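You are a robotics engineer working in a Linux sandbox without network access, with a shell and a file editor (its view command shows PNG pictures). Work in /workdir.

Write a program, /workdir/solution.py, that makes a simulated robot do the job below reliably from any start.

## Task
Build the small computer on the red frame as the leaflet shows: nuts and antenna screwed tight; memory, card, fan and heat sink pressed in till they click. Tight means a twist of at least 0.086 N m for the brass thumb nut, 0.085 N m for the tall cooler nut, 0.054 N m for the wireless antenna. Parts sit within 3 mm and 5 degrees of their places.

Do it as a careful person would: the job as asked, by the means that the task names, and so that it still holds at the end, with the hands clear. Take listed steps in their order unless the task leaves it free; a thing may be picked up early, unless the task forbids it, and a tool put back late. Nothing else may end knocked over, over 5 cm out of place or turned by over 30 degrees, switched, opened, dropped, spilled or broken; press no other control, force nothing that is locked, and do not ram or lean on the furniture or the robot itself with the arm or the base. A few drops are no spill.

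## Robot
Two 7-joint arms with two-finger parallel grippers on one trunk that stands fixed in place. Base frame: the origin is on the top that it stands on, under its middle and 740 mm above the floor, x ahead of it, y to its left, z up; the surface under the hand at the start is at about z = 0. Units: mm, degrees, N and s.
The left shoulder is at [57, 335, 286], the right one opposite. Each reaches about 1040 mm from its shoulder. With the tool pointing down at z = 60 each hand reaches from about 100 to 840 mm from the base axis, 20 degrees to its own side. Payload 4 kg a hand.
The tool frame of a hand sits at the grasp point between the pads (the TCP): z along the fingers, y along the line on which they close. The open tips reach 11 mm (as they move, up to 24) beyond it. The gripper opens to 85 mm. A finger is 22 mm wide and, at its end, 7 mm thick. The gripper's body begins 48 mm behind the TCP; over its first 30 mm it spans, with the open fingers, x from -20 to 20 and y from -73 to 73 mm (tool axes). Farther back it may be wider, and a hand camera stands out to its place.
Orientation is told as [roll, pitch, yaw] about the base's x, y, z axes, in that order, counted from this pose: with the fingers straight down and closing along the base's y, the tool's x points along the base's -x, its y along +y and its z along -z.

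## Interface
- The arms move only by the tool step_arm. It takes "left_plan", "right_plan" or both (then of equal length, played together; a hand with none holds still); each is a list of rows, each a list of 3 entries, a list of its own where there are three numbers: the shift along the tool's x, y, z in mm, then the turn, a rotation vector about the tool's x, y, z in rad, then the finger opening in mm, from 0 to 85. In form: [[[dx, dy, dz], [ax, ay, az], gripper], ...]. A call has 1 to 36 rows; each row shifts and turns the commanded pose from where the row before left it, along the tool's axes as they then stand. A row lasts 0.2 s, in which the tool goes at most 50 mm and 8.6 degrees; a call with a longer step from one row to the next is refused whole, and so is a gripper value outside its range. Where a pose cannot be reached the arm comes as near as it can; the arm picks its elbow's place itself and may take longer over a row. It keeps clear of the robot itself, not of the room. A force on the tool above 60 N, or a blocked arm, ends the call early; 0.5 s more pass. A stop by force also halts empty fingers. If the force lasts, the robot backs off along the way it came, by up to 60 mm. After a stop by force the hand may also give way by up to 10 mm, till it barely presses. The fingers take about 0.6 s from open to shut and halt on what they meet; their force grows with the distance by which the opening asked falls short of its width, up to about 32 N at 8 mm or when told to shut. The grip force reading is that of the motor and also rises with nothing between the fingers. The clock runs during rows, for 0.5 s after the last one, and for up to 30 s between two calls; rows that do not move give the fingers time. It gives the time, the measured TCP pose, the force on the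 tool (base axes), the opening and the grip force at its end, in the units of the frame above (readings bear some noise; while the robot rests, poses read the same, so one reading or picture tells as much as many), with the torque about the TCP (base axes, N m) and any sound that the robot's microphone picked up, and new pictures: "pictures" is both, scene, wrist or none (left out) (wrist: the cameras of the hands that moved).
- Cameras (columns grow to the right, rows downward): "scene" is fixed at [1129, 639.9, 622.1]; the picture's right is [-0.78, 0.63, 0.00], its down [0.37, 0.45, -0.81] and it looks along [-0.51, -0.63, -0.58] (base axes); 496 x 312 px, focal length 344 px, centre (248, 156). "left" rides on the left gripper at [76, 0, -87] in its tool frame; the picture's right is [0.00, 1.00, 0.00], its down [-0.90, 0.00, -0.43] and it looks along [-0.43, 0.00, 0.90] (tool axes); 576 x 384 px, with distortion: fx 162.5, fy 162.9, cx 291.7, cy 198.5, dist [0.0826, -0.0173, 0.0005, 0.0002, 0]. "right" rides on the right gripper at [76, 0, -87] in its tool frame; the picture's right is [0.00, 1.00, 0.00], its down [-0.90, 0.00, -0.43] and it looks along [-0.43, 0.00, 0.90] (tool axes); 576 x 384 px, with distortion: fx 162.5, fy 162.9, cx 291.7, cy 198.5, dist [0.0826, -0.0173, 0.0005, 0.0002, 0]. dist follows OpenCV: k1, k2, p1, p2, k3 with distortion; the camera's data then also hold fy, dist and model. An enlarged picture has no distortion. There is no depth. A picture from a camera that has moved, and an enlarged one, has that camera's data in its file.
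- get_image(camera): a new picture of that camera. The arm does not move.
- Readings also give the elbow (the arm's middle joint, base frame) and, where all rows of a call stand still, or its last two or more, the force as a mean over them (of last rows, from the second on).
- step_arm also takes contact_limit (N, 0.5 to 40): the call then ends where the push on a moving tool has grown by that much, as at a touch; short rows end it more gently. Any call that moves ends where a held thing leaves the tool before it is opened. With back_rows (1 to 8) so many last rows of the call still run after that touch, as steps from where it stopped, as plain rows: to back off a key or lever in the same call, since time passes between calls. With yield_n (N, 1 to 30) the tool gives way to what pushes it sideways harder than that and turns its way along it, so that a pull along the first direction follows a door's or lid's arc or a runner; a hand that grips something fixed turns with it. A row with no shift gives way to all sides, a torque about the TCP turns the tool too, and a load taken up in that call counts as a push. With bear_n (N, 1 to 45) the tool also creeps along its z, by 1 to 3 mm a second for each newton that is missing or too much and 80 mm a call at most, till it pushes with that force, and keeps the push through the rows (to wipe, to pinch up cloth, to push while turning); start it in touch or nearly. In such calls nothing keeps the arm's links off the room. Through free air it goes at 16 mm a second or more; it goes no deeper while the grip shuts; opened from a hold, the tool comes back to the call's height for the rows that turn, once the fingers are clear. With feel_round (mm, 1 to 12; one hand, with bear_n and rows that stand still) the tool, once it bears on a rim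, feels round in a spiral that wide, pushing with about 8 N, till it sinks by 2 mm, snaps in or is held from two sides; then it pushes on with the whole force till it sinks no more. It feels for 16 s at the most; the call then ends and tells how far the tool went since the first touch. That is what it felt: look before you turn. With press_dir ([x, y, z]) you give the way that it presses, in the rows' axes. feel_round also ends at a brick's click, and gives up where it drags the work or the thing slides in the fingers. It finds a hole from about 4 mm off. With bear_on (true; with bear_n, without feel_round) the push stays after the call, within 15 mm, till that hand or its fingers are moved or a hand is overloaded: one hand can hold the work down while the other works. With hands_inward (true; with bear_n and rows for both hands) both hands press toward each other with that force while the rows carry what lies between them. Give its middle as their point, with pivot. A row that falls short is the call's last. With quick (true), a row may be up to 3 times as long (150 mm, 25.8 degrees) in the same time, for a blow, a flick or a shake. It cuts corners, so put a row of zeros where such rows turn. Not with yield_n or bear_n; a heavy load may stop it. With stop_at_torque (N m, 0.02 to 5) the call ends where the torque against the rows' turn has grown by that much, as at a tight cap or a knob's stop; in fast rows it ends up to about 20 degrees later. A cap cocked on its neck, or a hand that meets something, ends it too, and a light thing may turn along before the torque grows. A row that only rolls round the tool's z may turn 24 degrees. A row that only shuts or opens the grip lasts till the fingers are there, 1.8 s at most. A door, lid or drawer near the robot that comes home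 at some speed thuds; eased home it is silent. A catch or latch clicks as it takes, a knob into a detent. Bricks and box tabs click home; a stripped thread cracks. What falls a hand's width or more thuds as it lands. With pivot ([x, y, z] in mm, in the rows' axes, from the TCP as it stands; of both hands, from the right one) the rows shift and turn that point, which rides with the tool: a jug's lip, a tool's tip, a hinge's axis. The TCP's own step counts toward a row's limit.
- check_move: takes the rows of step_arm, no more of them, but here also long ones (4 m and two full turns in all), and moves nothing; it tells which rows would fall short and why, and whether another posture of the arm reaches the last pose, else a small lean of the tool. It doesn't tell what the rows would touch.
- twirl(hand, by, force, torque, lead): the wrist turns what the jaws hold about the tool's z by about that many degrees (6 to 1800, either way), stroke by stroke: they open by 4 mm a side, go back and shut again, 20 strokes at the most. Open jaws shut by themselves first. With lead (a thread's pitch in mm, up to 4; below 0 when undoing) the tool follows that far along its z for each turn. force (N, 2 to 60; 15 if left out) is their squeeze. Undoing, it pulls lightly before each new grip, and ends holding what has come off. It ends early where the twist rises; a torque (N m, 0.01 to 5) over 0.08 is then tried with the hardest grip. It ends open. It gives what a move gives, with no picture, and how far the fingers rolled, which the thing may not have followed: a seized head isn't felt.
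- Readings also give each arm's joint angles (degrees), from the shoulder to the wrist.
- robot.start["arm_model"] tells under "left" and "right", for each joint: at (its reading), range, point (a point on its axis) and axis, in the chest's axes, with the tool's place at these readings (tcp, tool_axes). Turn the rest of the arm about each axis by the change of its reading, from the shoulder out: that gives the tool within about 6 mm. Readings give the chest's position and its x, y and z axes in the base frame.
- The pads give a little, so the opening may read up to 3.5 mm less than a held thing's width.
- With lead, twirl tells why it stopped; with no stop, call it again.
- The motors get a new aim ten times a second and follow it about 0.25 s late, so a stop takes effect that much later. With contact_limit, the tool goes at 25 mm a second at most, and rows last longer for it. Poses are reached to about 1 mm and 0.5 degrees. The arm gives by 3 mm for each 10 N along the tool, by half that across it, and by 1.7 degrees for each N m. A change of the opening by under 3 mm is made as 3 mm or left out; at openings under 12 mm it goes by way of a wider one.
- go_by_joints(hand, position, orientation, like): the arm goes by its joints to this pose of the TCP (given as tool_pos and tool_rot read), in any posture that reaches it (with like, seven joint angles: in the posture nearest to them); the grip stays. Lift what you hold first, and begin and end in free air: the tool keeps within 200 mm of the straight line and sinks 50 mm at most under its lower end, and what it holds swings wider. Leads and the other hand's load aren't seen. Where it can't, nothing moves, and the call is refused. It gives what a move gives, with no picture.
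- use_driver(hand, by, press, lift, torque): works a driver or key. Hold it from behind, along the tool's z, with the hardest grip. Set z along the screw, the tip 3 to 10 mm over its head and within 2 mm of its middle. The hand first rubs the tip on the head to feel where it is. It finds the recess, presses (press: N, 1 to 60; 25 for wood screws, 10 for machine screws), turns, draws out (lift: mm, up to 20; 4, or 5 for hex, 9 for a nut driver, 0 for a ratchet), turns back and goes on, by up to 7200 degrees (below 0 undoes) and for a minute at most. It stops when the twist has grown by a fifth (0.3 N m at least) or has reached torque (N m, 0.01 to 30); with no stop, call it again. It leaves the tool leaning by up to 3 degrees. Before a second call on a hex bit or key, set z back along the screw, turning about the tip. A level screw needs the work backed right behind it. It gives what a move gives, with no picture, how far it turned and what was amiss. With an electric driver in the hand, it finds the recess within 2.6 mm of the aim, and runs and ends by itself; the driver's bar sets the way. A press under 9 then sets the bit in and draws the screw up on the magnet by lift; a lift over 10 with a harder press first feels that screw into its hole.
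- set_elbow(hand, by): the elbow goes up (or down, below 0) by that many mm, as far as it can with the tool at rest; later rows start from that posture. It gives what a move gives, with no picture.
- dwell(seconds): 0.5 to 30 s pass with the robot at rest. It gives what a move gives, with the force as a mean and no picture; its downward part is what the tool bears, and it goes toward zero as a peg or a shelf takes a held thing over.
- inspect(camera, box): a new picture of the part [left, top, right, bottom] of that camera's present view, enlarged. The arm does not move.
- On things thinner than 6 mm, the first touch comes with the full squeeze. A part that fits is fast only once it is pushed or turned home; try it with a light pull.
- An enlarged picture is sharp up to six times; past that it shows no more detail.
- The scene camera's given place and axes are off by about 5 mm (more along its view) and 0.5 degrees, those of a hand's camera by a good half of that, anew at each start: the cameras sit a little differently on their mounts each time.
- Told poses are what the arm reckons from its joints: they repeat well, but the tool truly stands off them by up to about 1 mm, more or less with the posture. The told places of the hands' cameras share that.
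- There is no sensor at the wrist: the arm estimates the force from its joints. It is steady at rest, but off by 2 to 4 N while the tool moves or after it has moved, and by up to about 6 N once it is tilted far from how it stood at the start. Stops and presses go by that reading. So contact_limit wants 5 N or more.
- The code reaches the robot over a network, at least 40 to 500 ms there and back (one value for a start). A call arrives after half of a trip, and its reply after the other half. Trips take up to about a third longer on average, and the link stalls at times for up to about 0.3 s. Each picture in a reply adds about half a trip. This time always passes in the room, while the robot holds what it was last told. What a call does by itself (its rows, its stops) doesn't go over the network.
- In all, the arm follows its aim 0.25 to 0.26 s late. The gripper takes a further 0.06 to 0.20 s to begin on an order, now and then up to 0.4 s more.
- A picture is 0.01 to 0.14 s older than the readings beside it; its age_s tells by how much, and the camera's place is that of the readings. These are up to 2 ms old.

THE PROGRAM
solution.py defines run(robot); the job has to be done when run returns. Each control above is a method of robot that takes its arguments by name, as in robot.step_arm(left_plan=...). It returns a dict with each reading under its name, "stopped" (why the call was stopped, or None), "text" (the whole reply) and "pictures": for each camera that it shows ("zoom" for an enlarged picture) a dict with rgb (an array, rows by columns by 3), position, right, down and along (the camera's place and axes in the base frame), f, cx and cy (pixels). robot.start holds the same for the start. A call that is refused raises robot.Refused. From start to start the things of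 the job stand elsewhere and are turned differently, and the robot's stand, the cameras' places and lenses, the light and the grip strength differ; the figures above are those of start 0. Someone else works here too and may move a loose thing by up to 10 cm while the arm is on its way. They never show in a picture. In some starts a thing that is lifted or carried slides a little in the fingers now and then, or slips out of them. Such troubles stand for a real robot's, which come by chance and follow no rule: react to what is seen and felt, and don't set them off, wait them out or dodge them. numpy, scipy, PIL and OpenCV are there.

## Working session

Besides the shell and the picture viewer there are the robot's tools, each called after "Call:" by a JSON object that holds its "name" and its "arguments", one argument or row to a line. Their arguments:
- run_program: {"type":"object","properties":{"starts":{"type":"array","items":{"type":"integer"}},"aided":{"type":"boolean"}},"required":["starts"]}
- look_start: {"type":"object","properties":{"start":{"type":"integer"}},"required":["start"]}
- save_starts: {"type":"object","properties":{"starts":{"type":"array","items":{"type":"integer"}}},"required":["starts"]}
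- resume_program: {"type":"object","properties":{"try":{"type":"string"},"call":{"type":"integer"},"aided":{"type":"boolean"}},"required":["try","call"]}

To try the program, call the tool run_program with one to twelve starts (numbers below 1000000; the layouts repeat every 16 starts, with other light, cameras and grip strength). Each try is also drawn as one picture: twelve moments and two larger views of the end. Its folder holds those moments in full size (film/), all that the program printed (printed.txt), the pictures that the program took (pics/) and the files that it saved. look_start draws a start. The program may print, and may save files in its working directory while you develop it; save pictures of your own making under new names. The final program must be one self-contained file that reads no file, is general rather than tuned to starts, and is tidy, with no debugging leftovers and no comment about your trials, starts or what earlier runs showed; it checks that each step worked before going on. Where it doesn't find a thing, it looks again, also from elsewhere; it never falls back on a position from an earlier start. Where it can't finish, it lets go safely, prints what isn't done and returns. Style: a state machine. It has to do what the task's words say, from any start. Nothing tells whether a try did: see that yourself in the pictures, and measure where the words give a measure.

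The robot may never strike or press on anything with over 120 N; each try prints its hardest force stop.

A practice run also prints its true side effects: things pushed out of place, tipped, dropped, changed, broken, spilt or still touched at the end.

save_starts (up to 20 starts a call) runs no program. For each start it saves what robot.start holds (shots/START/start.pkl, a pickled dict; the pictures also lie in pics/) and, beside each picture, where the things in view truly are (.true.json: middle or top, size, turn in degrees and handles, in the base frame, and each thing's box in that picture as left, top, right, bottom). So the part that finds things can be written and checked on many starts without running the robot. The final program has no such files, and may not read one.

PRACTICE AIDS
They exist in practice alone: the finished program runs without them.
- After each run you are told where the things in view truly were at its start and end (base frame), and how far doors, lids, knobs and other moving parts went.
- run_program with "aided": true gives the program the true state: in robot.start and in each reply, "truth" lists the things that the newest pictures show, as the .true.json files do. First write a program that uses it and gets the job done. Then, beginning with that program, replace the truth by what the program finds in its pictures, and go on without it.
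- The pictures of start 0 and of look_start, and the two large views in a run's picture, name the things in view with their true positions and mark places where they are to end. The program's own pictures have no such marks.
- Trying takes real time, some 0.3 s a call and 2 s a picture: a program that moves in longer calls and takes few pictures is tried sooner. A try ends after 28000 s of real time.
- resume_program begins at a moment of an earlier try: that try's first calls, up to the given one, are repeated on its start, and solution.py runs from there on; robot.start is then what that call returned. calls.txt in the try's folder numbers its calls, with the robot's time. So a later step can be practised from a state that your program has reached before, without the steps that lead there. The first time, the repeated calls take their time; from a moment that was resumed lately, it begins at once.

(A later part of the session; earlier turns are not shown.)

```bash
cd /workdir && cat src/i_scout* src/h_find*
```

```text
# --------------------------------------------------------------------------
# Moving over the bench, and keeping what is known of it true.
# --------------------------------------------------------------------------

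class Crew:
    """Both arms. One works at a time, while the other waits at its side."""

    CLEARANCE = 18.0    # over what is known to stand there
    BLIND = 140.0       # height of the TCP while something may stand where it isn't known

    def __init__(self, robot, bench):
        self.bench = bench
        self.arms = Arm(robot, 'left'), Arm(robot, 'right')

    def other(self, arm):
        return self.arms[1 - self.arms.index(arm)]

    def nearest(self, point):
        return min(self.arms, key=lambda arm: np.linalg.norm(point - arm.shoulder))

    @staticmethod
    def outline(arm, opening):
        """Points on the hand and on what it holds."""
        groups = hand_skin(float(round(max(opening, arm.opening))), float(round(min(opening, arm.opening))))
        if arm.load:
            groups += ((carry(arm.load.pose, skin([arm.load.part.shape.bounds], 12)), 6.0),)
        return groups

    def clear_over(self, arm, pose):
        """The pose, raised as far as the open hand needs."""
        room = self.bench.relief().headroom(pose[None], self.outline(arm, 85), 6)[0]
        height = max(pose[2, 3] + max(self.CLEARANCE - room, 0), 0 if self.bench.complete else self.BLIND)
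        return arm.within_reach(at_height(pose, height))

    def cross(self, arm, goal, opening=None):
        """Rises as far as is needed, crosses, and comes straight down on the goal."""
        opening = arm.asked if opening is None else opening
        relief, groups = self.bench.relief(*(hand.load.part for hand in self.arms if hand.load)), self.outline(arm, arm.opening if arm.load else opening)
        clearance = self.CLEARANCE + (0.25 * arm.load.part.shape.radius if arm.load else 0)
        for height in np.arange(90 if self.bench.complete else self.BLIND, 480, 20):
            start, end = (arm.within_reach(at_height(pose, height)) if pose[2, 3] < height else pose for pose in (arm.aim, goal))
            path = arm.sweep(start, end)
            if relief.headroom(np.array([start, *path]), groups, 22).min() > clearance:
                break
        if arm.load and apart(arm.aim, start)[0] > 5:
            arm.go(start, step=30)
        arm.go(start, opening, *path, goal, step=32 if arm.load else 46, rest=1)

    def park(self, arm):
        if apart(arm.pose, arm.rest_pose)[0] > 30:
            self.cross(arm, arm.rest_pose)

    def travel(self, arm, goal, opening=None):
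        self.park(self.other(arm))
        self.cross(arm, goal, opening)


class Scout:
    """Finds things with the hands' cameras."""

    FAINT, SURE = 0.3, 0.6          # likeness, from afar
    BORNE_OUT, PLAIN = 0.22, 0.36   # worth, from close by
    STILL_THERE = -0.12             # worth, in a single picture that may show little of a thing

    def __init__(self, robot, crew, bench):
        self.robot, self.crew, self.bench = robot, crew, bench
        self.calibrated, self.misfits, self.rounds = [], 0, 0

    # -- the bench as a whole

    def find_frame(self):
        pictures = self.robot.start['pictures']
        frame = spot_frame([View(pictures['scene'])] + [View(pictures[arm.name]) for arm in self.crew.arms])
        for arm, y in itertools.product(self.crew.arms, (250, 0)):
            if frame is None:
                self.crew.travel(arm, arm.within_reach(arm.posed((600, y * arm.side, 330), -Z, 0)), 85)
                frame = spot_frame([arm.look([30, 0, 546, 344])])
        if frame is None:
            raise Trouble('the red frame is nowhere to be seen')
        self.bench.frame = Thing(FRAME, frame)

    def calibrate(self, arm):
        frame, views = self.bench.frame, []
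        way = (frame.middle - arm.shoulder) * (1, 1, 0)
        middle = (frame.middle - unit(way) * max(np.linalg.norm(way) - 640, 0)) * (1, 1, 0)
        for roll, height, aside, back in ((90, 210, 30, 0), (0, 170, 0, 40), (-80, 140, -10, 10), (140, 150, -50, 50)):
            position = middle + aside * arm.side * np.cross(Z, unit(way)) - back * unit(way) + (height + 10 * self.misfits) * Z
            self.crew.travel(arm, arm.within_reach(arm.posed(position, -Z, (roll - 10 * self.misfits) * arm.side), 715), 85)
            views.append(arm.look_at(frame.corners))
        pad_view = arm.look_at(carry(arm.pose, pads_shape(arm.opening).points), 5)
        starts = scattered(frame.pose, FRAME, (0,), (0,), (0,) if self.calibrated else (0, 180))
        error, pose, support = max((calibrate(start, views, pad_view) for start in starts), key=lambda result: result[2])
        if support < 0.7 - 0.04 * self.misfits:
            self.misfits += 1
            raise Trouble(f'the {arm.name} camera does not show the frame as expected')
        # Both arms are made to agree on where the frame is, and that it stands on the table.
        if not self.calibrated:
            frame.pose = shift(*pose[:2, 3], 0) @ turn(Z, heading(pose[:3, 0]))
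        arm.anchor = arm.bias = frame.middle - carry(pose, FRAME.middle)
        arm.mount_error, arm.tones = error, tone_curves(views)
        self.calibrated.append(arm)

    def overview(self, arm):
        """Pictures of the arm's side of the bench, from other places each time."""
        views = []
        for station in range(5):
            ahead = (-70, -170, -20, -120)[self.rounds % 4] + 65 * (-1) ** (station + self.rounds)
            camera = shift(self.bench.frame.middle * (1, 1, 0) + (ahead, arm.side * (30 + 100 * station + 37 * (self.rounds % 3)), 220))
            pose = arm.within_reach(camera @ turn(Z, 90 * arm.side) @ DOWNWARD @ shift(-55, 0, 0), 715)
            self.crew.travel(arm, self.crew.clear_over(arm, pose), 85)
            views += [arm.look(box) for box in ((90, 60, 330, 220), (254, 60, 494, 220))] + [arm.look((70, 0, 514, 296))]
        return views

    def find_fixtures(self, views):
        mat, share = find_mat(self.bench.frame.pose, views)
        if share < 0.1:
            raise Trouble('the mat cannot be made out')
        leaflet, score = find_leaflet(mat, views)
        self.bench.mat, self.bench.clearings = Thing(MAT, mat), find_clearings(mat, views)
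        if score > self.FAINT:
            self.bench.fixtures.append(Thing(LEAFLET, leaflet))

    def survey(self):
        views = []
        for arm in self.crew.arms:
            if arm not in self.calibrated:
                self.calibrate(arm)
            views += self.overview(arm)
        if not self.bench.mat:
            self.find_fixtures(views[2::3])
        del views[2::3]
        self.search(views)

    def search(self, views):
        """Searches the views for all the parts that are missing."""
        bench, margin = self.bench, 110 + 60 * min(self.rounds, 3)
        region = np.transpose([bench.mat.corners.min(0) - (margin, margin - 80, 0), bench.mat.corners.max(0) + margin - 80])[:2]
        doubtful = {kind: [] for kind in KINDS}
        for kind in KINDS:
            wanted = bench.missing(kind)
            found = self.candidates(kind, views, region, self.rounds > 0) if wanted else []
            sure = np.inf if self.rounds else max([self.SURE] + [score + 0.06 for _, score in found[wanted:]])
            for pose, score in found:
                (self.add if score > sure else doubtful[kind].append)(Thing(kind.shape, pose, kind))
            if kind is PROCESSOR and not self.rounds:
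                self.find_empty_holder(CARD, views, region)
        self.rounds += 1
        for kind, things in doubtful.items():
            for thing in itertools.islice(self.sift(itertools.filterfalse(self.taken, things)), bench.missing(kind)):
                self.add(thing)

    def sift(self, things):
        """Looks closely at things that may be there. Yields each that plainly is, and at last those that seem to be."""
        worths = {}
        for thing in things:
            worth = self.match(thing, self.examine(thing))
            if worth > self.PLAIN and not self.taken(thing):
                yield thing
            elif worth:
                worths[thing] = worth
        yield from itertools.filterfalse(self.taken, sorted(worths, key=worths.get, reverse=True))

    def taken(self, thing):
        """Whether something else is known to be where this thing seems to be."""
        return any(within(inverse(a.pose)[None], b.core, a.shape.solids, -0.5)[0] for other in self.bench.things(thing)
                   if other.shape is not thing.kind.holder for a, b in ((thing, other), (other, thing)))

    def add(self, thing):
        self.bench.loose.append(thing)
        if thing.kind.holder and thing.pose[2, 2] > 0.96:
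            thing.pose = thing.shape.levelled(thing.pose)
            thing.holder = Thing(thing.kind.holder, thing.pose)
            self.bench.fixtures.append(thing.holder)

    def find_empty_holder(self, kind, views, region):
        poses, scores = sweep_views(Likeness(kind.holder, views, self.bench.hiding()), (UPRIGHT,), region, (MAT_TOP,), 2)
        if len(poses) and scores[0] > self.SURE:
            self.bench.fixtures.append(Thing(kind.holder, kind.holder.rested(kind.holder.levelled(poses[0]), MAT_TOP)))

    def candidates(self, kind, views, region, anyhow, *without):
        """The likeliest places of a kind, with their scores: as it stands at the start, or anyhow and on anything."""
        others = self.bench.hiding(*without)
        searches = [(Likeness(kind.shape, views, others), region, kind.levels + (MAT_TOP / 2,) * (anyhow and min(kind.levels) > MAT_TOP))]
        for level, corners in self.perches(kind) if anyhow else ():
            part = np.clip(np.transpose([corners.min(0), corners.max(0)])[:2], region[:, :1], region[:, 1:])
            if np.ptp(part, axis=1).all():
                searches.append((Likeness(kind.shape, views, others, over=level + 10, ground='any'), part, (level,)))
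        stances = kind.stances if anyhow else (UPRIGHT, *(stance for stance in kind.rests if kind.topples and abs(stance[2, 2]) < 0.1))
        lists = []
        for likeness, part, levels in searches:
            poses, scores = sweep_views(likeness, stances, part, levels, kind.turns or 360)
            lists.append(unlike(kind.shape, zip(poses[scores > self.FAINT], scores)))
        # The scores of one search say little about those of another, so the searches take turns; that of the bench has two.
        turns = itertools.zip_longest(lists[0][::2], *lists[1:], lists[0][1::2])
        return unlike(kind.shape, filter(None, itertools.chain(*turns)))[:12]

    def perches(self, kind):
        """The levels over the bench on which a fallen part may lie, each with the corners of what bears it there."""
        frame = self.bench.frame
        bays = carry(frame.pose, box_corners(np.array([(15, 90, 0), (110, 205, 0)])))
        tops = [thing.corners for thing in self.bench.things() if thing.kind in (SUPPLY, COOLER, FAN) and kind.shape.radius < 1.3 * thing.shape.radius]
        return [(PLATE_TOP, frame.corners), (BOARD_SEAT + 2, frame.corners), (BAY_TOP, frame.corners if kind.shape.radius > 25 else bays),
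                *((corners[:, 2].max(), corners) for corners in tops)]

    # -- single things

    def examine(self, thing, reach=25.0):
        """Two pictures of a thing and of what is within reach of it, from sides that show it well."""
        arm, rolls = self.crew.nearest(thing.middle), np.arange(-120, 121, 40)
        height = thing.corners[:, 2].max() + 35 + 0.6 * (thing.shape.radius + reach)
        poses = [arm.within_reach(arm.posed((*thing.middle[:2], height), -Z, roll) @ shift(-10, 0, 0)) for roll in rolls]
        hidden = np.array([self.hidden(thing, carry(tool, arm.MOUNT[:3, 3])) for tool in poses])
        views = []
        for _ in range(2):
            best = np.argmin(hidden + np.abs(rolls - arm.roll) / 1000)
            hidden[np.abs(rolls - rolls[best]) < 70] += 1
            self.crew.travel(arm, self.crew.clear_over(arm, poses[best]), 85)
            views.append(arm.look_at(thing.corners, reach))
        return views

    def tracer(self, thing, views):
        foot, frame = thing.shape.heights(thing.pose)[0], self.bench.frame
        on_frame = frame and within(inverse(frame.pose)[None], thing.middle[None] * (1, 1, 0) + 10 * Z, FRAME.solids[:1], 10)[0]
        return Tracer(thing.shape, views, thing.middle, self.bench.hiding(thing, thing.holder), 30, foot + 4,
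                      'any' if on_frame or foot > 10 else 'ground')

    def match(self, thing, views):
        """Brings a thing's pose up to date, if the views show it close to where it was; returns its worth then, else 0."""
        shape, kind, starts = thing.shape, thing.kind, []
        ways = np.array([turn(Z, yaw) @ over for over in (UPRIGHT, UPSIDE_DOWN) for yaw in range(0, 360 // (kind.turns or 360), 90)])
        if shape.radius < 25:
            starts = [shift(thing.middle) @ turn(Z, yaw) @ stance @ shift(-shape.middle) for yaw in range(0, 360, 20) for stance in kind.stances]
        pose, worth = settle(self.tracer(thing, views), thing.pose, ways, starts, 0.04 if kind.topples or thing.pose[2, 2] < 0.8 else 0.12)
        if worth < self.BORNE_OUT:
            return 0
        others, fine = self.bench.hiding(thing), (0.8, 0.6, 0.5)
        pose = fit(shape, pose, views, shape.step, others, fine)[0]
        if np.abs(carry(pose, shape.landmarks) - carry(shape.levelled(pose), shape.landmarks)).max() < min(0.4 + shape.radius / 50, 1.2):
            pose = fit(shape, shape.levelled(pose), views, shape.step * (1, 1, 1, 0.01, 0.01, 1), others, fine)[0]
        floor = Relief([self.bench.mat]).heights(carry(pose, shape.corners)).min()
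        pose = raised(pose, max(floor - 0.8 - shape.heights(pose)[0], 0))
        if thing.holder and not thing.examined and pose[2, 2] > 0.99:
            thing.holder.pose = pose
        thing.pose, thing.examined = pose, True
        return worth

    def check_neighbours(self, part):
        """Looks closely at the tall things beside a part, which the hand has to pass."""
        for thing in self.bench.loose:
            distance = np.linalg.norm((carry(thing.pose, thing.shape.points) - part.middle)[:, :2], axis=1).min()
            if not thing.examined and distance < 75 and thing.corners[:, 2].max() > part.middle[2] + 35:
                self.match(thing, self.examine(thing))

    def locate(self, thing):
        """Looks at a loose thing closely, and round about if it is gone; returns it as it now lies, or None."""
        if self.match(thing, self.examine(thing)):
            return thing
        views = self.examine(thing, 125)
        self.bench.loose.remove(thing)
        found = self.candidates(thing.kind, views, thing.middle[:2, None] + (-125, 125), True, thing.holder)
        thing = next(self.sift(replace(thing, pose=pose, examined=True) for pose, _ in found), None)
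        self.bench.loose += [thing] * bool(thing)
        return thing

    def hidden(self, thing, eye):
        """The share of a thing that others hide from this place."""
        points = thing.middle + 0.8 * (thing.corners - thing.middle)
        return np.any([piercing(pose, shape.solids, points, eye) for shape, pose in self.bench.hiding(thing, thing.holder)], 0).mean()

    def confirm(self, thing, view, freedom, most, axes):
        """Corrects a thing's pose by so much at most, for the hand that took the picture; tells whether it is still there.

        The freedom tells how readily it shifts along the axes and turns about them.
        """
        hidden = self.hidden(thing, view.eye)
        if hidden > 0.6:
            return True
        shape, tracer = thing.shape, self.tracer(thing, [view])
        sigma = shape.step * freedom
        trials = axes @ round_about(shape, inverse(axes) @ thing.pose[None], 30 * most, 8 * sigma)
        trials = tracer.pulled(trials, 2 * sigma, (3, 2, 1.4, 1, 0.6), axes)
        moved = np.linalg.norm(carry(trials, shape.landmarks) - carry(thing.pose, shape.landmarks), axis=2).max(1)
        worths = tracer.worth(trials) - 0.04 * np.minimum(moved, 5)
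        if worths.max() < self.STILL_THERE or moved[worths.argmax()] > most:
            return hidden > 0.3
        thing.pose = fit(shape, trials[worths.argmax()], [view], sigma, self.bench.hiding(thing), (0.8, 0.6, 0.5), axes)[0]
        return True

    # -- what is in a hand, and where it goes

    def follow(self, load, view):
        """Notes how the held part has slid in the fingers since its first picture. It is likeliest to slide down, or not at
        all, and hardly turns unless it has met something."""
        shape, before = load.part.shape, view.tool @ load.pose
        if load.marks is None:
            load.marks = marks_on(shape, before, view, self.bench.hiding(load.part))
            return
        tracker = Tracker(shape, view, carry(before, shape.middle), load.marks)
        across, pads = view.tool[:3, 1], carry(view.tool, (tip_reach(load.grip.widths[0]) - 8) * Z)
        pads = axes_pose(pads, across, across[2] * across - Z + 0.2 * view.tool[:3, 2])
        slides = itertools.product((-6, -3, 0, 3, 6), np.arange(-6, 13, 1.5), shape.step[4] * np.arange(-9, 10, 3))
        trials = pads @ np.array([shift(x, 0, z) @ turn(Y, angle) for x, z, angle in slides]) @ inverse(pads) @ before
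        trials = tracker.pulled(trials, shape.step * (0.1, 0.05, 1, 0.01, 0.5, 0.01), (1.6, 1.2, 0.8, 0.6, 0.4), pads)
        slides = np.abs([gap(np.eye(4), move) for move in inverse(pads) @ trials @ inverse(before) @ pads]) / shape.step
        doubts = slides @ (0.06, 0, 0.01, 0, 0.03 if load.misses else 0.07, 0) + 0.06 * np.minimum(np.linalg.norm(slides, axis=1), 2)
        worths = tracker.evidence(trials) - doubts
        if worths.max() > 0:
            load.pose = inverse(view.tool) @ trials[worths.argmax()]
        load.part.pose = view.tool @ load.pose

    def align(self, views, point, host):
        """Brings the pose of the frame, with all that is on it, up to date near a point; tells whether the views bear it out."""
        bench, near = self.bench, np.arange(-5, 5.1, 0.5)
        bases = [bench.frame, *bench.mounted[:1]]
        steps = np.array(list(itertools.product(near, near, (0,), (0,), (0,), (-1.2, -0.6, 0, 0.6, 1.2))), float)
        changes, worths = jolted(np.tile(np.eye(4), (len(steps), 1, 1)), steps, point), 0
        for view in views:
            marks = np.hstack([visible_edges(thing.shape, thing.pose, view, bench.hiding(thing)) @ thing.pose[:3, :3].T
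                               + [[thing.pose[:3, 3]], [0 * Z]] for thing in bases])
            tracker = Tracker(FRAME, view, point, np.float32(marks[:, ::1 + marks.shape[1] // 500]))
            worths += np.concatenate([tracker.evidence(part) for part in np.array_split(changes, 8)]) / len(views)
        best = np.argmax(worths - 0.015 * np.linalg.norm(steps, axis=1))

        def change(x):
            return nudged(shift(point), x) @ shift(-point) @ changes[best]

        sightings = [Sighting(thing.shape, view, lambda x, thing=thing, view=view: (change(x) @ thing.pose, view.pose), bench.hiding(thing))
                     for thing in bases for view in views]
        x, support = adjust(sightings, (0.7, 0.7, 0.4, 0.002, 0.002, 0.2), (0.9, 0.7, 0.5))
        if support < 0.45:
            return False
        bench.move_frame(change(x))
        if host not in bases:
            host.pose = fit(host.shape, host.pose, views, (0.5, 0.5, 0.02, 0.002, 0.002, 0.7), bench.hiding(host), (1, 0.7, 0.5))[0]
        return True

    def check_frame(self, arm):
        """Looks at the whole frame, and searches for it if it has been moved."""
        frame, near = self.bench.frame, range(-110, 111, 10)
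        self.crew.travel(arm, arm.within_reach(arm.posed(frame.middle + (-30, 0, 210), -Z, 90 * arm.side), 715))
        views = [arm.look_at(frame.corners, 70)]
        if not self.align(views, frame.middle, frame):
            poses = scattered(frame.pose, FRAME, near, near, range(-20, 21, 5))
            self.bench.move_frame(likeliest(Likeness(FRAME, views), poses, (6, 6, 0, 0, 0, 2), 7)[0] @ inverse(frame.pose))
            if not self.align(views, frame.middle, frame):
                raise Trouble('the frame cannot be made out')


# --------------------------------------------------------------------------
# Finding the frame, the mat and the leaflet, and where the hands' cameras truly sit.
# --------------------------------------------------------------------------

def likeliest(likeness, poses, sigma, blur):
    """The best pose that can be reached from the best of these, and its score."""
    poses = np.array(poses)
    poses = distinct(poses, likeness(poses, blur, stride=2), likeness.shape, 2 * blur, 2, 2)
    poses, scores = climb(likeness, poses, np.array(sigma, float), np.geomspace(blur, 1.5, 7))
    return poses[0], scores[0]


def scattered(pose, shape, xs, ys, yaws, zs=(0,)):
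    """The pose, shifted by all of these and turned about the shape's middle."""
    steps = np.array(list(itertools.product(xs, ys, zs, (0,), (0,), yaws)), float)
    return list(jolted(np.tile(pose, (len(steps), 1, 1)), steps, shape.middle))


def spot_frame(views):
    """The frame's rough pose from wide pictures, or None."""
    poses, near = [], range(-45, 46, 15)
    for view in views:
        _, _, stats, middles = cv2.connectedComponentsWithStats((tint_map(view.hsv, 'red') > 128).astype(np.uint8))
        for point, pixels in zip(view.on_level(middles[1:], PLATE_TOP), stats[1:, cv2.CC_STAT_AREA]):
            if 12000 < pixels / view.scale(point) ** 2 < 90000:
                poses += scattered(shift((point - FRAME.middle) * (1, 1, 0)), FRAME, near, near, range(0, 360, 10))
    if not poses:
        return None
    pose, score = likeliest(Likeness(FRAME, views), poses, (10, 10, 0, 0, 0, 4), 10)
    return pose if score > 0.3 else None


def calibrate(frame, views, pad_view):
    """Fits a camera's mounting to the frame, seen from several sides, and to the finger pads.

    Returns the mounting's error, the frame's pose and the share of supported edges.
    """
    near, seen = range(-20, 21, 10), []
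    for view in views:
        pose = likeliest(Likeness(FRAME, [view]), scattered(frame, FRAME, near, near, (-4, 0, 4), near), (5, 5, 5, 0, 0, 2), 6)[0]
        seen.append(fit(FRAME, pose, [view], (9, 9, 9, 0.4, 0.4, 3), reaches=(6, 5, 4, 3, 2, 1.5))[0])
    # A first guess: the shift of the camera by which all views have the frame in one place on the table.
    slopes = np.vstack([np.c_[-view.told[:3, :3], np.eye(3, 2)] for view in views])
    x = np.linalg.lstsq(slopes, (carry(np.array(seen), FRAME.middle) - FRAME.middle * Z).ravel(), rcond=None)[0]
    error, support = shift(x[:3]), 0.0
    frame = shift(*x[3:], 0) @ turn(Z, heading(np.median(seen, 0)[:3, 0])) @ shift(-FRAME.middle * (1, 1, 0))
    for pad_views, height, reaches in (((), 0.1, (4, 3, 2.5, 2, 1.5, 1)), ((pad_view,), 1.0, (1.5, 1.2, 1, 0.7, 0.5, 0.4))):
        sightings = [Sighting(FRAME, view, lambda x, view=view: (nudged(frame, x[6:]), view.told @ nudged(error, x)))
                     for view in views]
        sightings += [Sighting(pads_shape(view.opening), view, lambda x, view=view: (view.tool, view.told @ nudged(error, x)),
                               fingers=False) for view in pad_views]
        x, support = adjust(sightings, (3, 3, 6, 0.4, 0.4, 0.4, 5, 5, height, 0.1, 0.1, 1), reaches)
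        error, frame = nudged(error, x), nudged(frame, x[6:])
    return error, frame, support


def ground_maps(pose, views, pitch):
    """A grid on the table round the pose, with maps of how well the views show mat at its points, and wood."""
    grid = carry(pose, np.stack(np.broadcast_arrays(*np.ogrid[-320:321:pitch, -640:641:pitch], MAT_TOP / 2), -1))
    shown, seen = np.zeros((2, *grid.shape[:2])), 0.1
    for view in views:
        pixels = view.project(grid)
        weight = view.holds(pixels) * (view.eye[2] / np.linalg.norm(grid - view.eye, axis=-1)) ** 6
        shown += [weight * sample(tint_map(view.hsv, name), pixels) / 255 for name in ('mat', 'wood')]
        seen += weight
    return grid, shown / seen


def find_mat(frame, views):
    """The pose of the mat that the frame stands on, and the share of it that shows."""
    found, cells = [], tuple(np.ptp(MAT.bounds, axis=0)[1::-1].astype(int) // 8)
    for yaw in range(-12, 13, 2):
        pose = shift(carry(frame, FRAME.middle * (1, 1, 0))) @ turn(Z, heading(frame[:3, 0]) + yaw)
        grid, (mat, wood) = ground_maps(pose, views, 8)
        shares = cv2.blur(mat - wood, cells, borderType=cv2.BORDER_CONSTANT)
        pose[:2, 3] = grid.reshape(-1, 3)[shares.argmax(), :2]
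        found.append((shares.max(), pose))
    share, pose = max(found, key=lambda item: item[0])
    return fit(MAT, pose, views, (6, 6, 0.1, 0.02, 0.02, 1), reaches=(12, 9, 6, 4, 3, 2))[0], share


def find_clearings(mat, views):
    """Points on the bare mat and on the table on the robot's side of it, and how far the ground is bare round each."""
    grid, maps = ground_maps(mat, views, 4)
    x, y, _ = np.moveaxis(carry(inverse(mat), grid), -1, 0)
    on_mat, before = ((np.abs(y) < MAT.bounds[1, 1]) & side for side in (np.abs(x) < MAT.bounds[1, 0], x < MAT.bounds[0, 0]))
    room = sum(4 * cv2.distanceTransform(np.uint8(where & (shows > 0.3)), cv2.DIST_L2, 5) for where, shows in zip((on_mat, before), maps))
    grid[..., 2] = MAT_TOP * on_mat
    chosen = ((room > 12) & (x > MAT.bounds[0, 0] - 90))[::3, ::3]
    return grid[::3, ::3][chosen], room[::3, ::3][chosen]


def find_leaflet(mat, views):
    """The pose of the leaflet, which stands between the mat and the robot, and its score."""
    poses = scattered(shift(mat[:3, 3]), LEAFLET_MARGIN, range(-400, -159, 12), range(-360, 361, 24), range(-20, 21, 5))
    return likeliest(Likeness(LEAFLET_MARGIN, views, ground='wood'), poses, (8, 20, 0, 0, 0, 3), 8)
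```

```bash
cd /workdir && cat src/e_arm*; cat runs/024_start116/printed.txt; cat runs/024_start112/printed.txt
```

```text
# --------------------------------------------------------------------------
# The arms.
# --------------------------------------------------------------------------

class Trouble(Exception):
    """A step didn't work out."""


class Dropped(Trouble):
    """The held thing is no longer between the fingers."""


class HemmedIn(Trouble):
    """There is no room for the fingers round a thing."""


@dataclass
class Load:
    """A part in a hand: the grip that was meant, its pose in the tool's frame, the fingers' opening and the marks that
    it showed when it was taken, how often it has missed its seat since, and whether it has slid."""
    part: object
    grip: object
    pose: np.ndarray
    opening: float
    marks: np.ndarray = None
    misses: int = 0
    slid: bool = False


class Arm:
    """One arm with its gripper and its camera."""

    UPPER, FORE, WRIST = 420.8, 314.4, 309.5    # shoulder to elbow, elbow to wrist, wrist to TCP
    REACH = 728.0                               # shoulder to wrist, with the elbow still a little bent
    GIVE = np.array([0.15, 0.15, 0.3])          # mm for each newton, along the tool's axes
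    MOUNT = shift(76.35, 0, -87.25) @ turn(Y, -25.5) @ turn(Z, 90)      # the camera, as told, in the tool's frame

    def __init__(self, robot, name):
        self.robot, self.name = robot, name
        self.side = 1 if name == 'left' else -1
        start = robot.start
        self.shoulder = np.add(start['chest position'], start['arm_model'][name]['point'][1])
        self.heard, self.load, self.asked = [], None, 85.0
        self.lens, self.mount_error, self.tones = View(start['pictures'][name]), np.eye(4), None
        self.anchor, self.bias = np.zeros((2, 3))       # added to the places told of the camera and of the tool
        self.note(start)
        self.resync()
        self.rest_pose = self.posed((400, 500 * self.side, 330), -Z, 0)

    # -- readings

    def note(self, reply):
        position, angles = reply[self.name + '_tool_pos'], reply[self.name + '_tool_rot']
        self.pose = shift(position + self.bias)
        self.pose[:3, :3] = Rotation.from_euler('xyz', angles, degrees=True).as_matrix() @ DOWNWARD[:3, :3]
        self.opening = reply[self.name + '_grip_width']
        self.roll = self.side * reply[self.name + '_joint angles'][6]
        self.said = reply['text']
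        self.heard += re.findall(r'heard: (.*)', self.said)
        if self.load:
            self.load.part.pose = self.pose @ self.load.pose

    def resync(self):
        self.aim, self.samples = self.pose, 1

    @property
    def twisted(self):
        """Whether the fingers' opening tells that the load no longer lies between them as it did."""
        return abs(self.opening - self.load.opening) > 2.5

    # -- reach

    def limbs(self, poses):
        """Where the elbow, held up, and the wrist are."""
        wrist = poses[..., :3, 3] - self.WRIST * poses[..., :3, 2]
        stretch = np.linalg.norm(wrist - self.shoulder, axis=-1, keepdims=True)
        way = (wrist - self.shoulder) / stretch
        along = np.minimum((stretch ** 2 + self.FORE ** 2 - self.UPPER ** 2) / (2 * stretch), self.FORE)
        return wrist - along * way + np.sqrt(np.maximum(self.FORE ** 2 - along ** 2, 0)) * unit(Z - way[..., 2:] * way), wrist

    def posture(self, poses):
        """The wrist's distance from the shoulder and the angles of its three joints; at a roll of 0 the camera is outermost."""
        elbow, wrist = self.limbs(poses)
        forearm, axis = unit(wrist - elbow), poses[..., :3, 2]
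        hinge = unit(np.cross(forearm, axis))
        return (np.linalg.norm(wrist - self.shoulder, axis=-1), angle_about(forearm, unit(np.cross(Z, wrist - self.shoulder)), hinge),
                angle_between(forearm, axis), angle_about(axis, hinge, -poses[..., :3, 1]))

    def effort(self, poses, lift=0.0, beyond=0.0):
        """How awkward these poses are; infinite where the arm can't take them or rise from them by the lift. They may be
        so far beyond its reach, where a slight lean does no harm."""
        stretch, twist, bend, roll = self.posture(raised(poses, lift))
        elbow, wrist = self.limbs(poses)
        able = ((stretch > 265) & (stretch <= self.REACH + beyond) & (np.abs(twist) < 110) & (bend > 12) & (bend < 110) & (np.abs(roll) < 150)
                & (self.side * wrist[..., 1] > -290) & (self.side * poses[..., 1, 3] > -300))
        excess = [(stretch - 700) / 40, (np.abs(roll) - 100) / 50, (40 - bend) / 25, (np.abs(twist) - 70) / 40]
        return np.where(able, (np.maximum(excess, 0) ** 2).sum(0), np.inf)

    def posed(self, position, axis, roll):
        pose = axes_pose(position, np.cross(axis, np.subtract(position, self.shoulder)), axis)
        return pose @ turn(Z, roll - self.posture(pose)[3])

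    def within_reach(self, pose, limit=REACH - 2):
        """The pose, leaning outward about the TCP as far as is needed to reach it."""
        leans = np.arange(0, 50, 0.5)[:, None] * unit(np.cross(pose[:3, 3] - self.shoulder, Z))
        wrists = pose[:3, 3] - self.WRIST * Rotation.from_rotvec(leans, degrees=True).apply(pose[:3, 2].copy())
        return nudged(pose, np.r_[0, 0, 0, leans[np.maximum(np.linalg.norm(wrists - self.shoulder, axis=1), limit).argmin()]])

    def aimed(self, point, back, roll):
        """The tool pointing at a point from so far back, as upright as the arm can hold it."""
        axis = self.within_reach(self.posed(point + back * Z, -Z, roll))[:3, 2]
        return self.posed(point - back * axis, axis, roll)

    def off(self, pose, part, spare=8.0):
        """The tool's pose, drawn up along its fingers' faces till their tips are over the part."""
        way = unit(Z - pose[2, 1] * pose[:3, 1])
        lowest = carry(pose, box_corners(((-11, -20, 0), (11, 20, 25.5))))[:, 2].min()
        return self.within_reach(shift(way / way[2] * max(part.corners[:, 2].max() + spare - lowest, spare)) @ pose, self.REACH + 2)

    def sweep(self, start, end):
        """Poses from start to end, along which the hand rolls the way that its last joint allows."""
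        first, last = self.posture(start)[3], self.posture(end)[3]
        first -= 360 * round((first - self.roll) / 360)
        count = 1 + int(max(abs(last - first) / 16, apart(start, end)[0] / 45, angle_between(start[:3, 2], end[:3, 2]) / 12))
        poses = []
        for share in np.arange(1, count) / count:
            between = start + share * (end - start)
            poses.append(self.within_reach(self.posed(between[:3, 3], unit(between[:3, 2]), first + share * (last - first))))
        return poses + [end]

    # -- moves

    def rows(self, poses, step):
        """Rows through the poses; a number among them is the fingers' opening from there on."""
        rows, here = [], self.aim
        for goal in poses:
            if np.ndim(goal) == 0:
                self.asked = float(goal)
                continue
            distance, angle = apart(here, goal)
            count = int(np.ceil(max(distance / step, angle / 8.4) - 1e-4))
            stride = gap(here, goal) / max(count, 1)
            for _ in range(count):
                axes = here[:3, :3].T
                rows.append([(axes @ stride[:3]).tolist(), np.radians(axes @ stride[3:]).tolist(), self.asked])
                here = nudged(here, stride)
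        return rows

    def rest_rows(self, count):
        return [[[0, 0, 0], [0, 0, 0], self.asked]] * count

    def roll_rows(self, degrees, advance=0.0):
        count = max(1, int(np.ceil(abs(degrees) / 23.5)))
        return [[[0, 0, advance / count], [0, 0, np.radians(degrees / count)], self.asked]] * count

    def play(self, rows, **options):
        """Runs rows; returns why they were cut short, or None."""
        for first in range(0, len(rows), 36):
            reply = self.robot.step_arm(**{self.name + '_plan': rows[first:first + 36]}, **options)
            self.note(reply)
            if reply['stopped']:
                self.resync()
            if self.load and ('left the tool' in self.said or self.opening < self.load.grip.widths[0] - 5):
                raise Dropped('it slipped out of the fingers')
            if reply['stopped']:
                return reply['stopped']
        return None

    def move(self, *poses, step=46.0, rest=0, **options):
        """Goes through the poses in straight lines; returns why it was cut short, or None."""
        stopped = self.play(self.rows(poses, step) + self.rest_rows(rest), **options)
        distance, angle = apart(self.pose, poses[-1])
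        if stopped or distance > 3 or angle > 2:
            self.resync()
        else:
            # The rows count from the commanded pose, which the readings show only to within the joints' play.
            self.samples = min(self.samples + 1, 3)
            self.aim = nudged(poses[-1], gap(poses[-1], self.pose) / self.samples)
        return stopped

    def go(self, *poses, **options):
        """A move through free air, which has to arrive."""
        stopped = self.move(*poses, **options)
        if not stopped and 3 < apart(self.pose, poses[-1])[0] < 30:
            stopped = self.move(poses[-1], step=15, rest=2)
        distance, angle = apart(self.pose, poses[-1])
        if stopped or distance > 6 or angle > 4:
            raise Trouble(f'the {self.name} arm did not arrive ({stopped or "out of reach"})')

    def creep(self, *poses, step=4.5):
        """Goes slowly till it arrives or touches something; tells whether it arrived."""
        stopped = self.move(*poses, step=step, contact_limit=7)
        if apart(self.pose, poses[-1])[0] > 1.5:
            self.resync()
            stopped = self.move(poses[-1], step=min(step, 3), contact_limit=9)
        return apart(self.pose, poses[-1])[0] < (2.5 if stopped else 4.5)

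    def sink_to(self, height):
        """Comes straight down to a height, as exactly as the joints' friction allows."""
        for _ in range(7):
            over = self.pose[2, 3] - height
            if -0.6 < over < 0.45:
                break
            aim = raised(self.aim, -over + (2.5 if over < 0 else 0.5 if over > 1.5 else 0))
            if not self.play(self.rows([aim], 3) + self.rest_rows(1)):
                self.aim = aim

    def push(self, force, **options):
        """Pushes straight down with this force, from a touch, and lets up again; returns what the robot said of it."""
        stopped = self.play(self.rest_rows(10), bear_n=force, press_dir=(-self.pose[2, :3]).tolist(), **options)
        said = self.said
        self.resync()
        if not stopped:
            self.aim = self.pose @ shift(-force * self.GIVE * self.pose[2, :3])
            self.move(self.pose, step=3)
        return said

    def feel_round(self):
        """Lets what is held sink into an opening that it has just missed; tells whether it was felt to be in."""
        return 'held from two sides' in self.push(8, feel_round=3)

    def grip(self, opening):
        self.asked = float(np.clip(opening, 0, 85))
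        self.play(self.rest_rows(3))

    def stroke(self, degrees, back, width, pitch):
        """Turns what is between the fingers, following its thread, lets go of it and rolls back."""
        advance, self.asked = pitch * degrees / 360, width - 2
        rows = self.rest_rows(2) + self.roll_rows(degrees, advance) + self.rest_rows(2)
        self.asked = slack(width)
        stopped = self.play(rows + self.rest_rows(2) + self.roll_rows(-back, -advance) + self.rest_rows(1))
        self.resync()
        if stopped:
            raise Trouble(f'the turning was stopped ({stopped})')

    def twirl(self, **options):
        """Tells whether the twist rose to the torque that was asked for."""
        self.note(self.robot.twirl(hand=self.name, **options))
        self.resync()
        self.asked = min(self.opening, 85.0)
        return 'rose to the torque' in self.said

    def unwind(self):
        """Goes by the joints to a plain posture, elbow up, at the arm's own side."""
        goal = self.rest_pose
        angles = Rotation.from_matrix(goal[:3, :3] @ DOWNWARD[:3, :3]).as_euler('xyz', degrees=True)
        like = [-self.side * heading(goal[:3, 3] - self.shoulder), 10, 0, 90, 0, 80, 0]
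        try:
            self.note(self.robot.go_by_joints(hand=self.name, position=goal[:3, 3].tolist(), orientation=angles.tolist(), like=like))
            self.resync()
        except self.robot.Refused:
            self.go(*self.sweep(self.aim, goal))

    # -- pictures

    def look(self, box):
        picture = self.robot.inspect(camera=self.name, box=[round(v) for v in box])['pictures']['zoom']
        view = View({**picture, 'position': picture['position'] + self.anchor}, self.mount_error, self.tones, opening=self.opening)
        view.tool = view.told @ inverse(self.MOUNT)
        # The tool's readings stand a little off its camera's; they are brought into line with the pictures.
        miss = gap(self.pose, view.tool)[:3]
        self.bias, self.pose = self.bias + miss / 2, view.tool
        self.aim = shift(miss / 2) @ self.aim
        return view

    def look_at(self, points, margin=10.0):
        """An enlarged picture that takes in these points."""
        camera = self.pose @ self.MOUNT @ self.mount_error
        pixels = self.lens.project(np.atleast_2d(points), camera)
        size = np.array([self.lens.width, self.lens.height])
        spare = margin * self.lens.focal[0] / np.linalg.norm(np.mean(np.atleast_2d(points), 0) - camera[:3, 3])
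        low, high = np.clip(pixels.min(0) - spare, 0, size), np.clip(pixels.max(0) + spare, 0, size)
        half = size * np.clip(((high - low) / size).max(), 1 / 6, 0.8) / 2
        middle = np.clip((low + high) / 2, half, size - half)
        return self.look([*(middle - half), *(middle + half)])
memory module, carry: it cannot be put anywhere as it is held
memory module, pick: there is no way to take hold of it
memory module, locate: the right arm did not arrive (out of reach)
memory module, locate: the right arm did not arrive (out of reach)
memory module, locate: the right arm did not arrive (out of reach)
memory module, locate: the right arm did not arrive (out of reach)
memory module, locate: the right arm did not arrive (out of reach)
memory module, locate: the right arm did not arrive (out of reach)
memory module, locate: the right arm did not arrive (out of reach)
memory module, locate: the right arm did not arrive (out of reach)
memory module, locate: the right arm did not arrive (out of reach)
Not done: memory module, antenna, graphics card, drive, drive, power supply.
heat sink, line_up: it slipped out of the fingers
fan, pick: it is not where it was
fan, locate: it is gone from where it was
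memory module, line_up: it slipped out of the fingers
memory module, locate: it is gone from where it was
memory module, pick: there is no way to take hold of it
memory module, locate: it is gone from where it was
memory module, pick: there is no way to take hold of it
memory module, locate: it is gone from where it was
memory module, pick: there is no way to take hold of it
memory module, locate: it is gone from where it was
memory module, pick: there is no way to take hold of it
memory module, locate: it is gone from where it was
memory module, seat: it slipped out of the fingers
Not done: memory module, memory module, antenna, graphics card, drive, drive, power supply.
```

View /workdir/runs/024_start116/film.png

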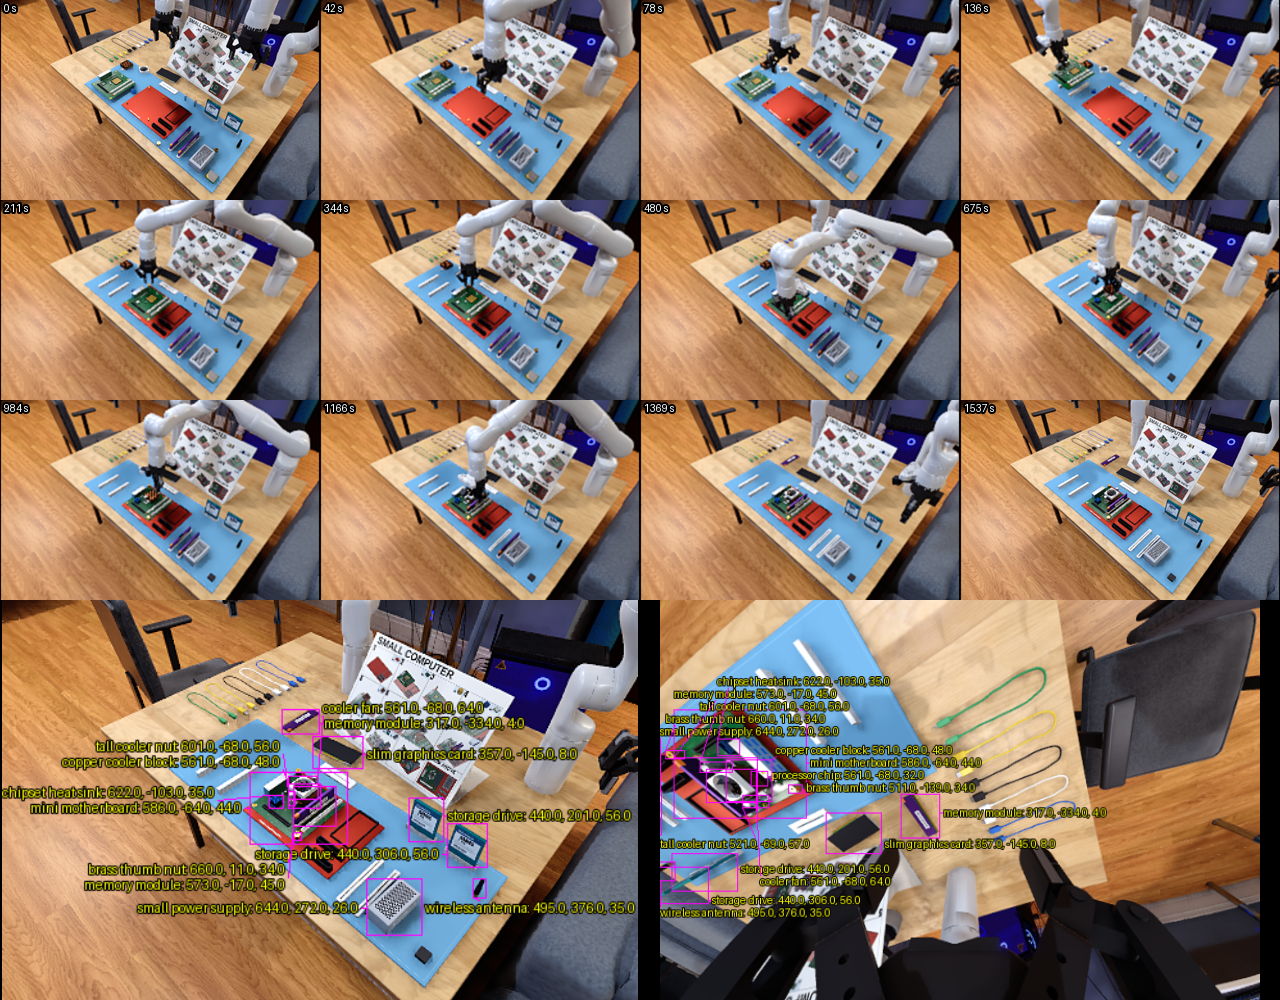

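```bash
cd /workdir && ls runs/024_start116/ runs/024_start116/pics | tail -30 | head -60; wc -l runs/024_start116/calls.txt; head -c 600 runs/024_start116/calls.txt; cat t52.py; cat t71.py
```

```text
823_zoom.json
823_zoom.png
824_zoom.json
824_zoom.png
825_zoom.json
825_zoom.png
827_zoom.json
827_zoom.png
828_zoom.json
828_zoom.png
829_zoom.json
829_zoom.png
831_zoom.json
831_zoom.png
832_zoom.json
832_zoom.png
833_zoom.json
833_zoom.png
835_zoom.json
835_zoom.png
836_zoom.json
836_zoom.png
837_zoom.json
837_zoom.png
839_zoom.json
839_zoom.png
840_zoom.json
840_zoom.png
841_zoom.json
841_zoom.png
789 runs/024_start116/calls.txt
1 7.1 s go_by_joints
2 14.8 s go_by_joints
3 22.0 s step_arm
4 22.0 s inspect
5 25.2 s step_arm
6 25.3 s inspect
7 28.1 s step_arm
8 28.1 s inspect
9 34.6 s step_arm
10 34.6 s inspect
11 34.7 s inspect
12 42.1 s step_arm
13 42.1 s inspect
14 42.2 s inspect
15 42.3 s inspect
16 43.9 s step_arm
17 44.0 s inspect
18 44.0 s inspect
19 44.1 s inspect
20 45.9 s step_arm
21 45.9 s inspect
22 46.0 s inspect
23 46.1 s inspect
24 47.9 s step_arm
25 47.9 s inspect
26 48.0 s inspect
27 48.0 s inspect
28 49.7 s step_arm
29 49.7 s inspect
30 49.8 s inspect
31 49.9 s inspect
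32 53.9 s step_arm
33 59.4 s stepfrom dq import *
ims=[]
for a in sys.argv[2:]:
    s,n,*box=a.split(':'); run=f'{sys.argv[1]}_start{s}'; im=np.array(Image.open(zooms(run)[int(n)]).convert('RGB'))
    x0,y0,w=map(int,box) if box else (0,0,im.shape[1]); im=im[y0:y0+w*2//3,x0:x0+w]
    ims.append(np.uint8(255*(cv2.resize(im,(780,520),interpolation=cv2.INTER_CUBIC)/255)**.7))
sheet(ims,2)
from dq import *
# t71 run x y z first last : crops round a point in all pictures that show it
run=sys.argv[1]; p=np.array([float(a) for a in sys.argv[2:5]]); ims=[]; half=float(sys.argv[7]) if len(sys.argv)>7 else 45
for n in range(int(sys.argv[5]),int(sys.argv[6])):
    v=raw_view(run,n); px=v.project(p[None])[0]
    if v.holds(px[None])[0] and (p-v.eye)@v.pose[:3,2]>0:
        s=v.scale(p); h=half*s; M=np.array([[130/h,0,130-px[0]*130/h],[0,130/h,130-px[1]*130/h]])
        im=cv2.warpAffine(v.rgb,M,(260,260),flags=cv2.INTER_CUBIC); im=np.ascontiguousarray(np.uint8(255*(im/255)**.8)); cv2.putText(im,'%d %.1f'%(n,s),(3,16),0,.55,(255,0,255),2); ims.append(im)
sheet(ims[:24],6)
```

```bash
cd /workdir && cat dq.py dr.py | head -120; awk '$2>1140 && $2<1260' runs/024_start116/calls.txt | tr '\n' ';'; ls runs/024_start116/pics/*zoom.png | wc -l
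```

```text
from dr import *
RUNS=[f'017_start{s}' for s in (32,34,35,37,41,44,45)]
def raw_view(run,n,err=np.eye(4),opening=85.3,tones=None,anchor=0):
    p=pic(zooms(run)[n]); p['position']=np.add(p['position'],anchor); v=View(p,err,tones,opening=opening); v.tool=v.told@inverse(Arm.MOUNT); v.n=n; return v
def cal(run,fresh=False):
    f=f'/workdir/v/cal_{run}.pkl'
    if fresh or not os.path.exists(f):
        s=int(run.split('start')[1]); out=[]
        for k in (0,1):
            vs=[raw_view(run,20*k+i) for i in range(5)]; c=calibrate(origin(s),vs[:4],vs[4]); out.append((*c,tone_curves(vs[:4]),carry(origin(s),FRAME.middle)-carry(c[1],FRAME.middle)))
        pickle.dump(out,open(f,'wb'))
    return pickle.load(open(f,'rb'))
_arm={}
def new_views(r):
    run=r['run']
    if run<'017': return views_of(r)
    if run not in _arm:
        _arm[run]=[m[1] for m in re.findall(r'#(\d+) t\d+ inspect (l|r)',open(f'/workdir/runs/{run}/log.txt').read())]
    cs=[cal(run)['lr'.index(_arm[run][d['n']])] for d in r['views']]
    return [raw_view(run,d['n'],c[0],d['opening'],*c[3:]) for d,c in zip(r['views'],cs)]
def bench_of(r):
    s=r['bench']; b=Bench(); b.frame=Thing(FRAME,s['frame']); b.mat=Thing(MAT,s['mat'])
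    b.fixtures=[Thing(LEAFLET if n=='leaflet' else KIND[n[7:]].holder,p) for n,p,_ in s['fixtures']]
    b.loose=[Thing(KIND[n].shape,p,KIND[n],None if h is None else b.fixtures[h]) for n,p,h in s['loose']]
    b.mounted=[Thing(KIND[n].shape,p,KIND[n]) for n,p,h in s['mounted']]
    t=next((t for t in b.loose if 'pose' in r and t.kind.name==r['kind'] and np.allclose(t.pose,r['pose'])),None)
    if t is None and 'kind' in r: t=Thing(KIND[r['kind']].shape,r['pose'],KIND[r['kind']])
    return b,t
TRUE_NAMES={MOTHERBOARD:'mother',SUPPLY:'power',CARD:'card',DRIVE:'drive',MEMORY:'memory',COOLER:'cooler block',FAN:'fan',PROCESSOR:'processor',HEAT_SINK:'sink',THUMB_NUT:'thumb',TALL_NUT:'tall',ANTENNA:'antenna'}
def truth_of(r,kind,pose):
    m=carry(pose,kind.shape.middle); ts=[t for t in r['truth'] if TRUE_NAMES[kind] in t['name']]
    return min(ts,key=lambda t:np.linalg.norm(m-t['centre'])) if ts else None
def err_of(r,kind,pose):
    t=truth_of(r,kind,pose)
    if t is None: return None
    n=kind.turns; yaw=wrapped((heading(pose[:3,0])-t['yaw']+90)*n)/n if n else 0
    return np.r_[(carry(pose,kind.shape.middle)-t['centre'])[:2],kind.shape.heights(pose)[0]-t['foot_top_z'][0],yaw,angle_between(pose[:3,2],Z),t['tilt']]
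if __name__=='__main__':
    print(Arm.MOUNT)
    for run in RUNS:
        for e,F,sup,*_ in cal(run,True): print(re.sub(' +',' ',f'{run} err {G(e)} frame {G(inverse(origin(int(run[9:])))@F)} {sup:.2f}'))
from ds2 import *
def records(run):
    out=[]; f=open(f'/workdir/runs/{run}/D.pkl','rb')
    while True:
        try: out.append(pickle.load(f))
        except Exception: break
    for r in out: r['run']=run
    return out
_z={}
def views_of(r):
    z=_z.setdefault(r['run'],zooms(r['run']))
    return [revive(dict(d,rgb=np.array(Image.open(z[d['n']]).convert('RGB')))) for d in r['views']]
KIND={k.name:k for k in KINDS}
def find(run,n,f=None):
    return next(r for r in records(run) if any(v['n']==n for v in r['views']) and (f is None and r['f']!='align' or r['f']==f))
ORG={1:(-50,50),2:(-50,-50),6:(-50,-50),9:(-50,-50),4:(-100,0),7:(-100,0),15:(-100,0),10:(-100,-50),12:(-150,50)}
def origin(s): return shift(*np.add((685,-65),ORG.get(s%16,(0,0))),0)
def mounts(run):
    v=records(run)[0]['views'][0]; return inverse(v['tool'])@v['told']
def view_at(run,n,err=np.eye(4),opening=85.3):
    v=View(pic(zooms(run)[n]),err,opening=opening); v.tool=v.told@inverse(TM); v.n=n; return v
TM=mounts('017_start32')
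398 1141.3 s step_arm;399 1141.3 s inspect;400 1143.9 s step_arm;401 1143.9 s inspect;402 1145.9 s step_arm;403 1147.7 s step_arm;404 1149.2 s step_arm;405 1166.4 s step_arm;406 1167.2 s step_arm;407 1169.7 s step_arm;408 1170.7 s step_arm;409 1172.9 s step_arm;410 1173.8 s step_arm;411 1175.0 s step_arm;412 1177.2 s step_arm;413 1177.2 s inspect;414 1180.5 s step_arm;415 1180.5 s inspect;416 1184.4 s step_arm;417 1184.5 s inspect;418 1186.5 s step_arm;419 1187.2 s step_arm;420 1188.6 s step_arm;421 1188.6 s inspect;422 1190.0 s step_arm;423 1191.3 s step_arm;424 1195.0 s step_arm;425 1195.1 s inspect;426 1197.6 s step_arm;427 1197.6 s inspect;428 1199.6 s step_arm;429 1205.2 s step_arm;430 1207.5 s step_arm;431 1209.0 s step_arm;432 1210.5 s step_arm;433 1211.6 s step_arm;434 1216.9 s step_arm;435 1219.1 s step_arm;436 1219.1 s inspect;437 1222.4 s step_arm;438 1222.4 s inspect;439 1234.3 s step_arm;440 1236.1 s step_arm;441 1244.5 s step_arm;442 1245.4 s step_arm;443 1246.6 s step_arm;444 1248.8 s step_arm;445 1252.9 s step_arm;446 1257.7 s step_arm;447 1257.7 s inspect;448 1257.8 s inspect;449 1257.9 s inspect;450 1259.7 s step_arm;451 1259.7 s inspect;452 1259.8 s inspect;453 1259.9 s inspect;373
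```

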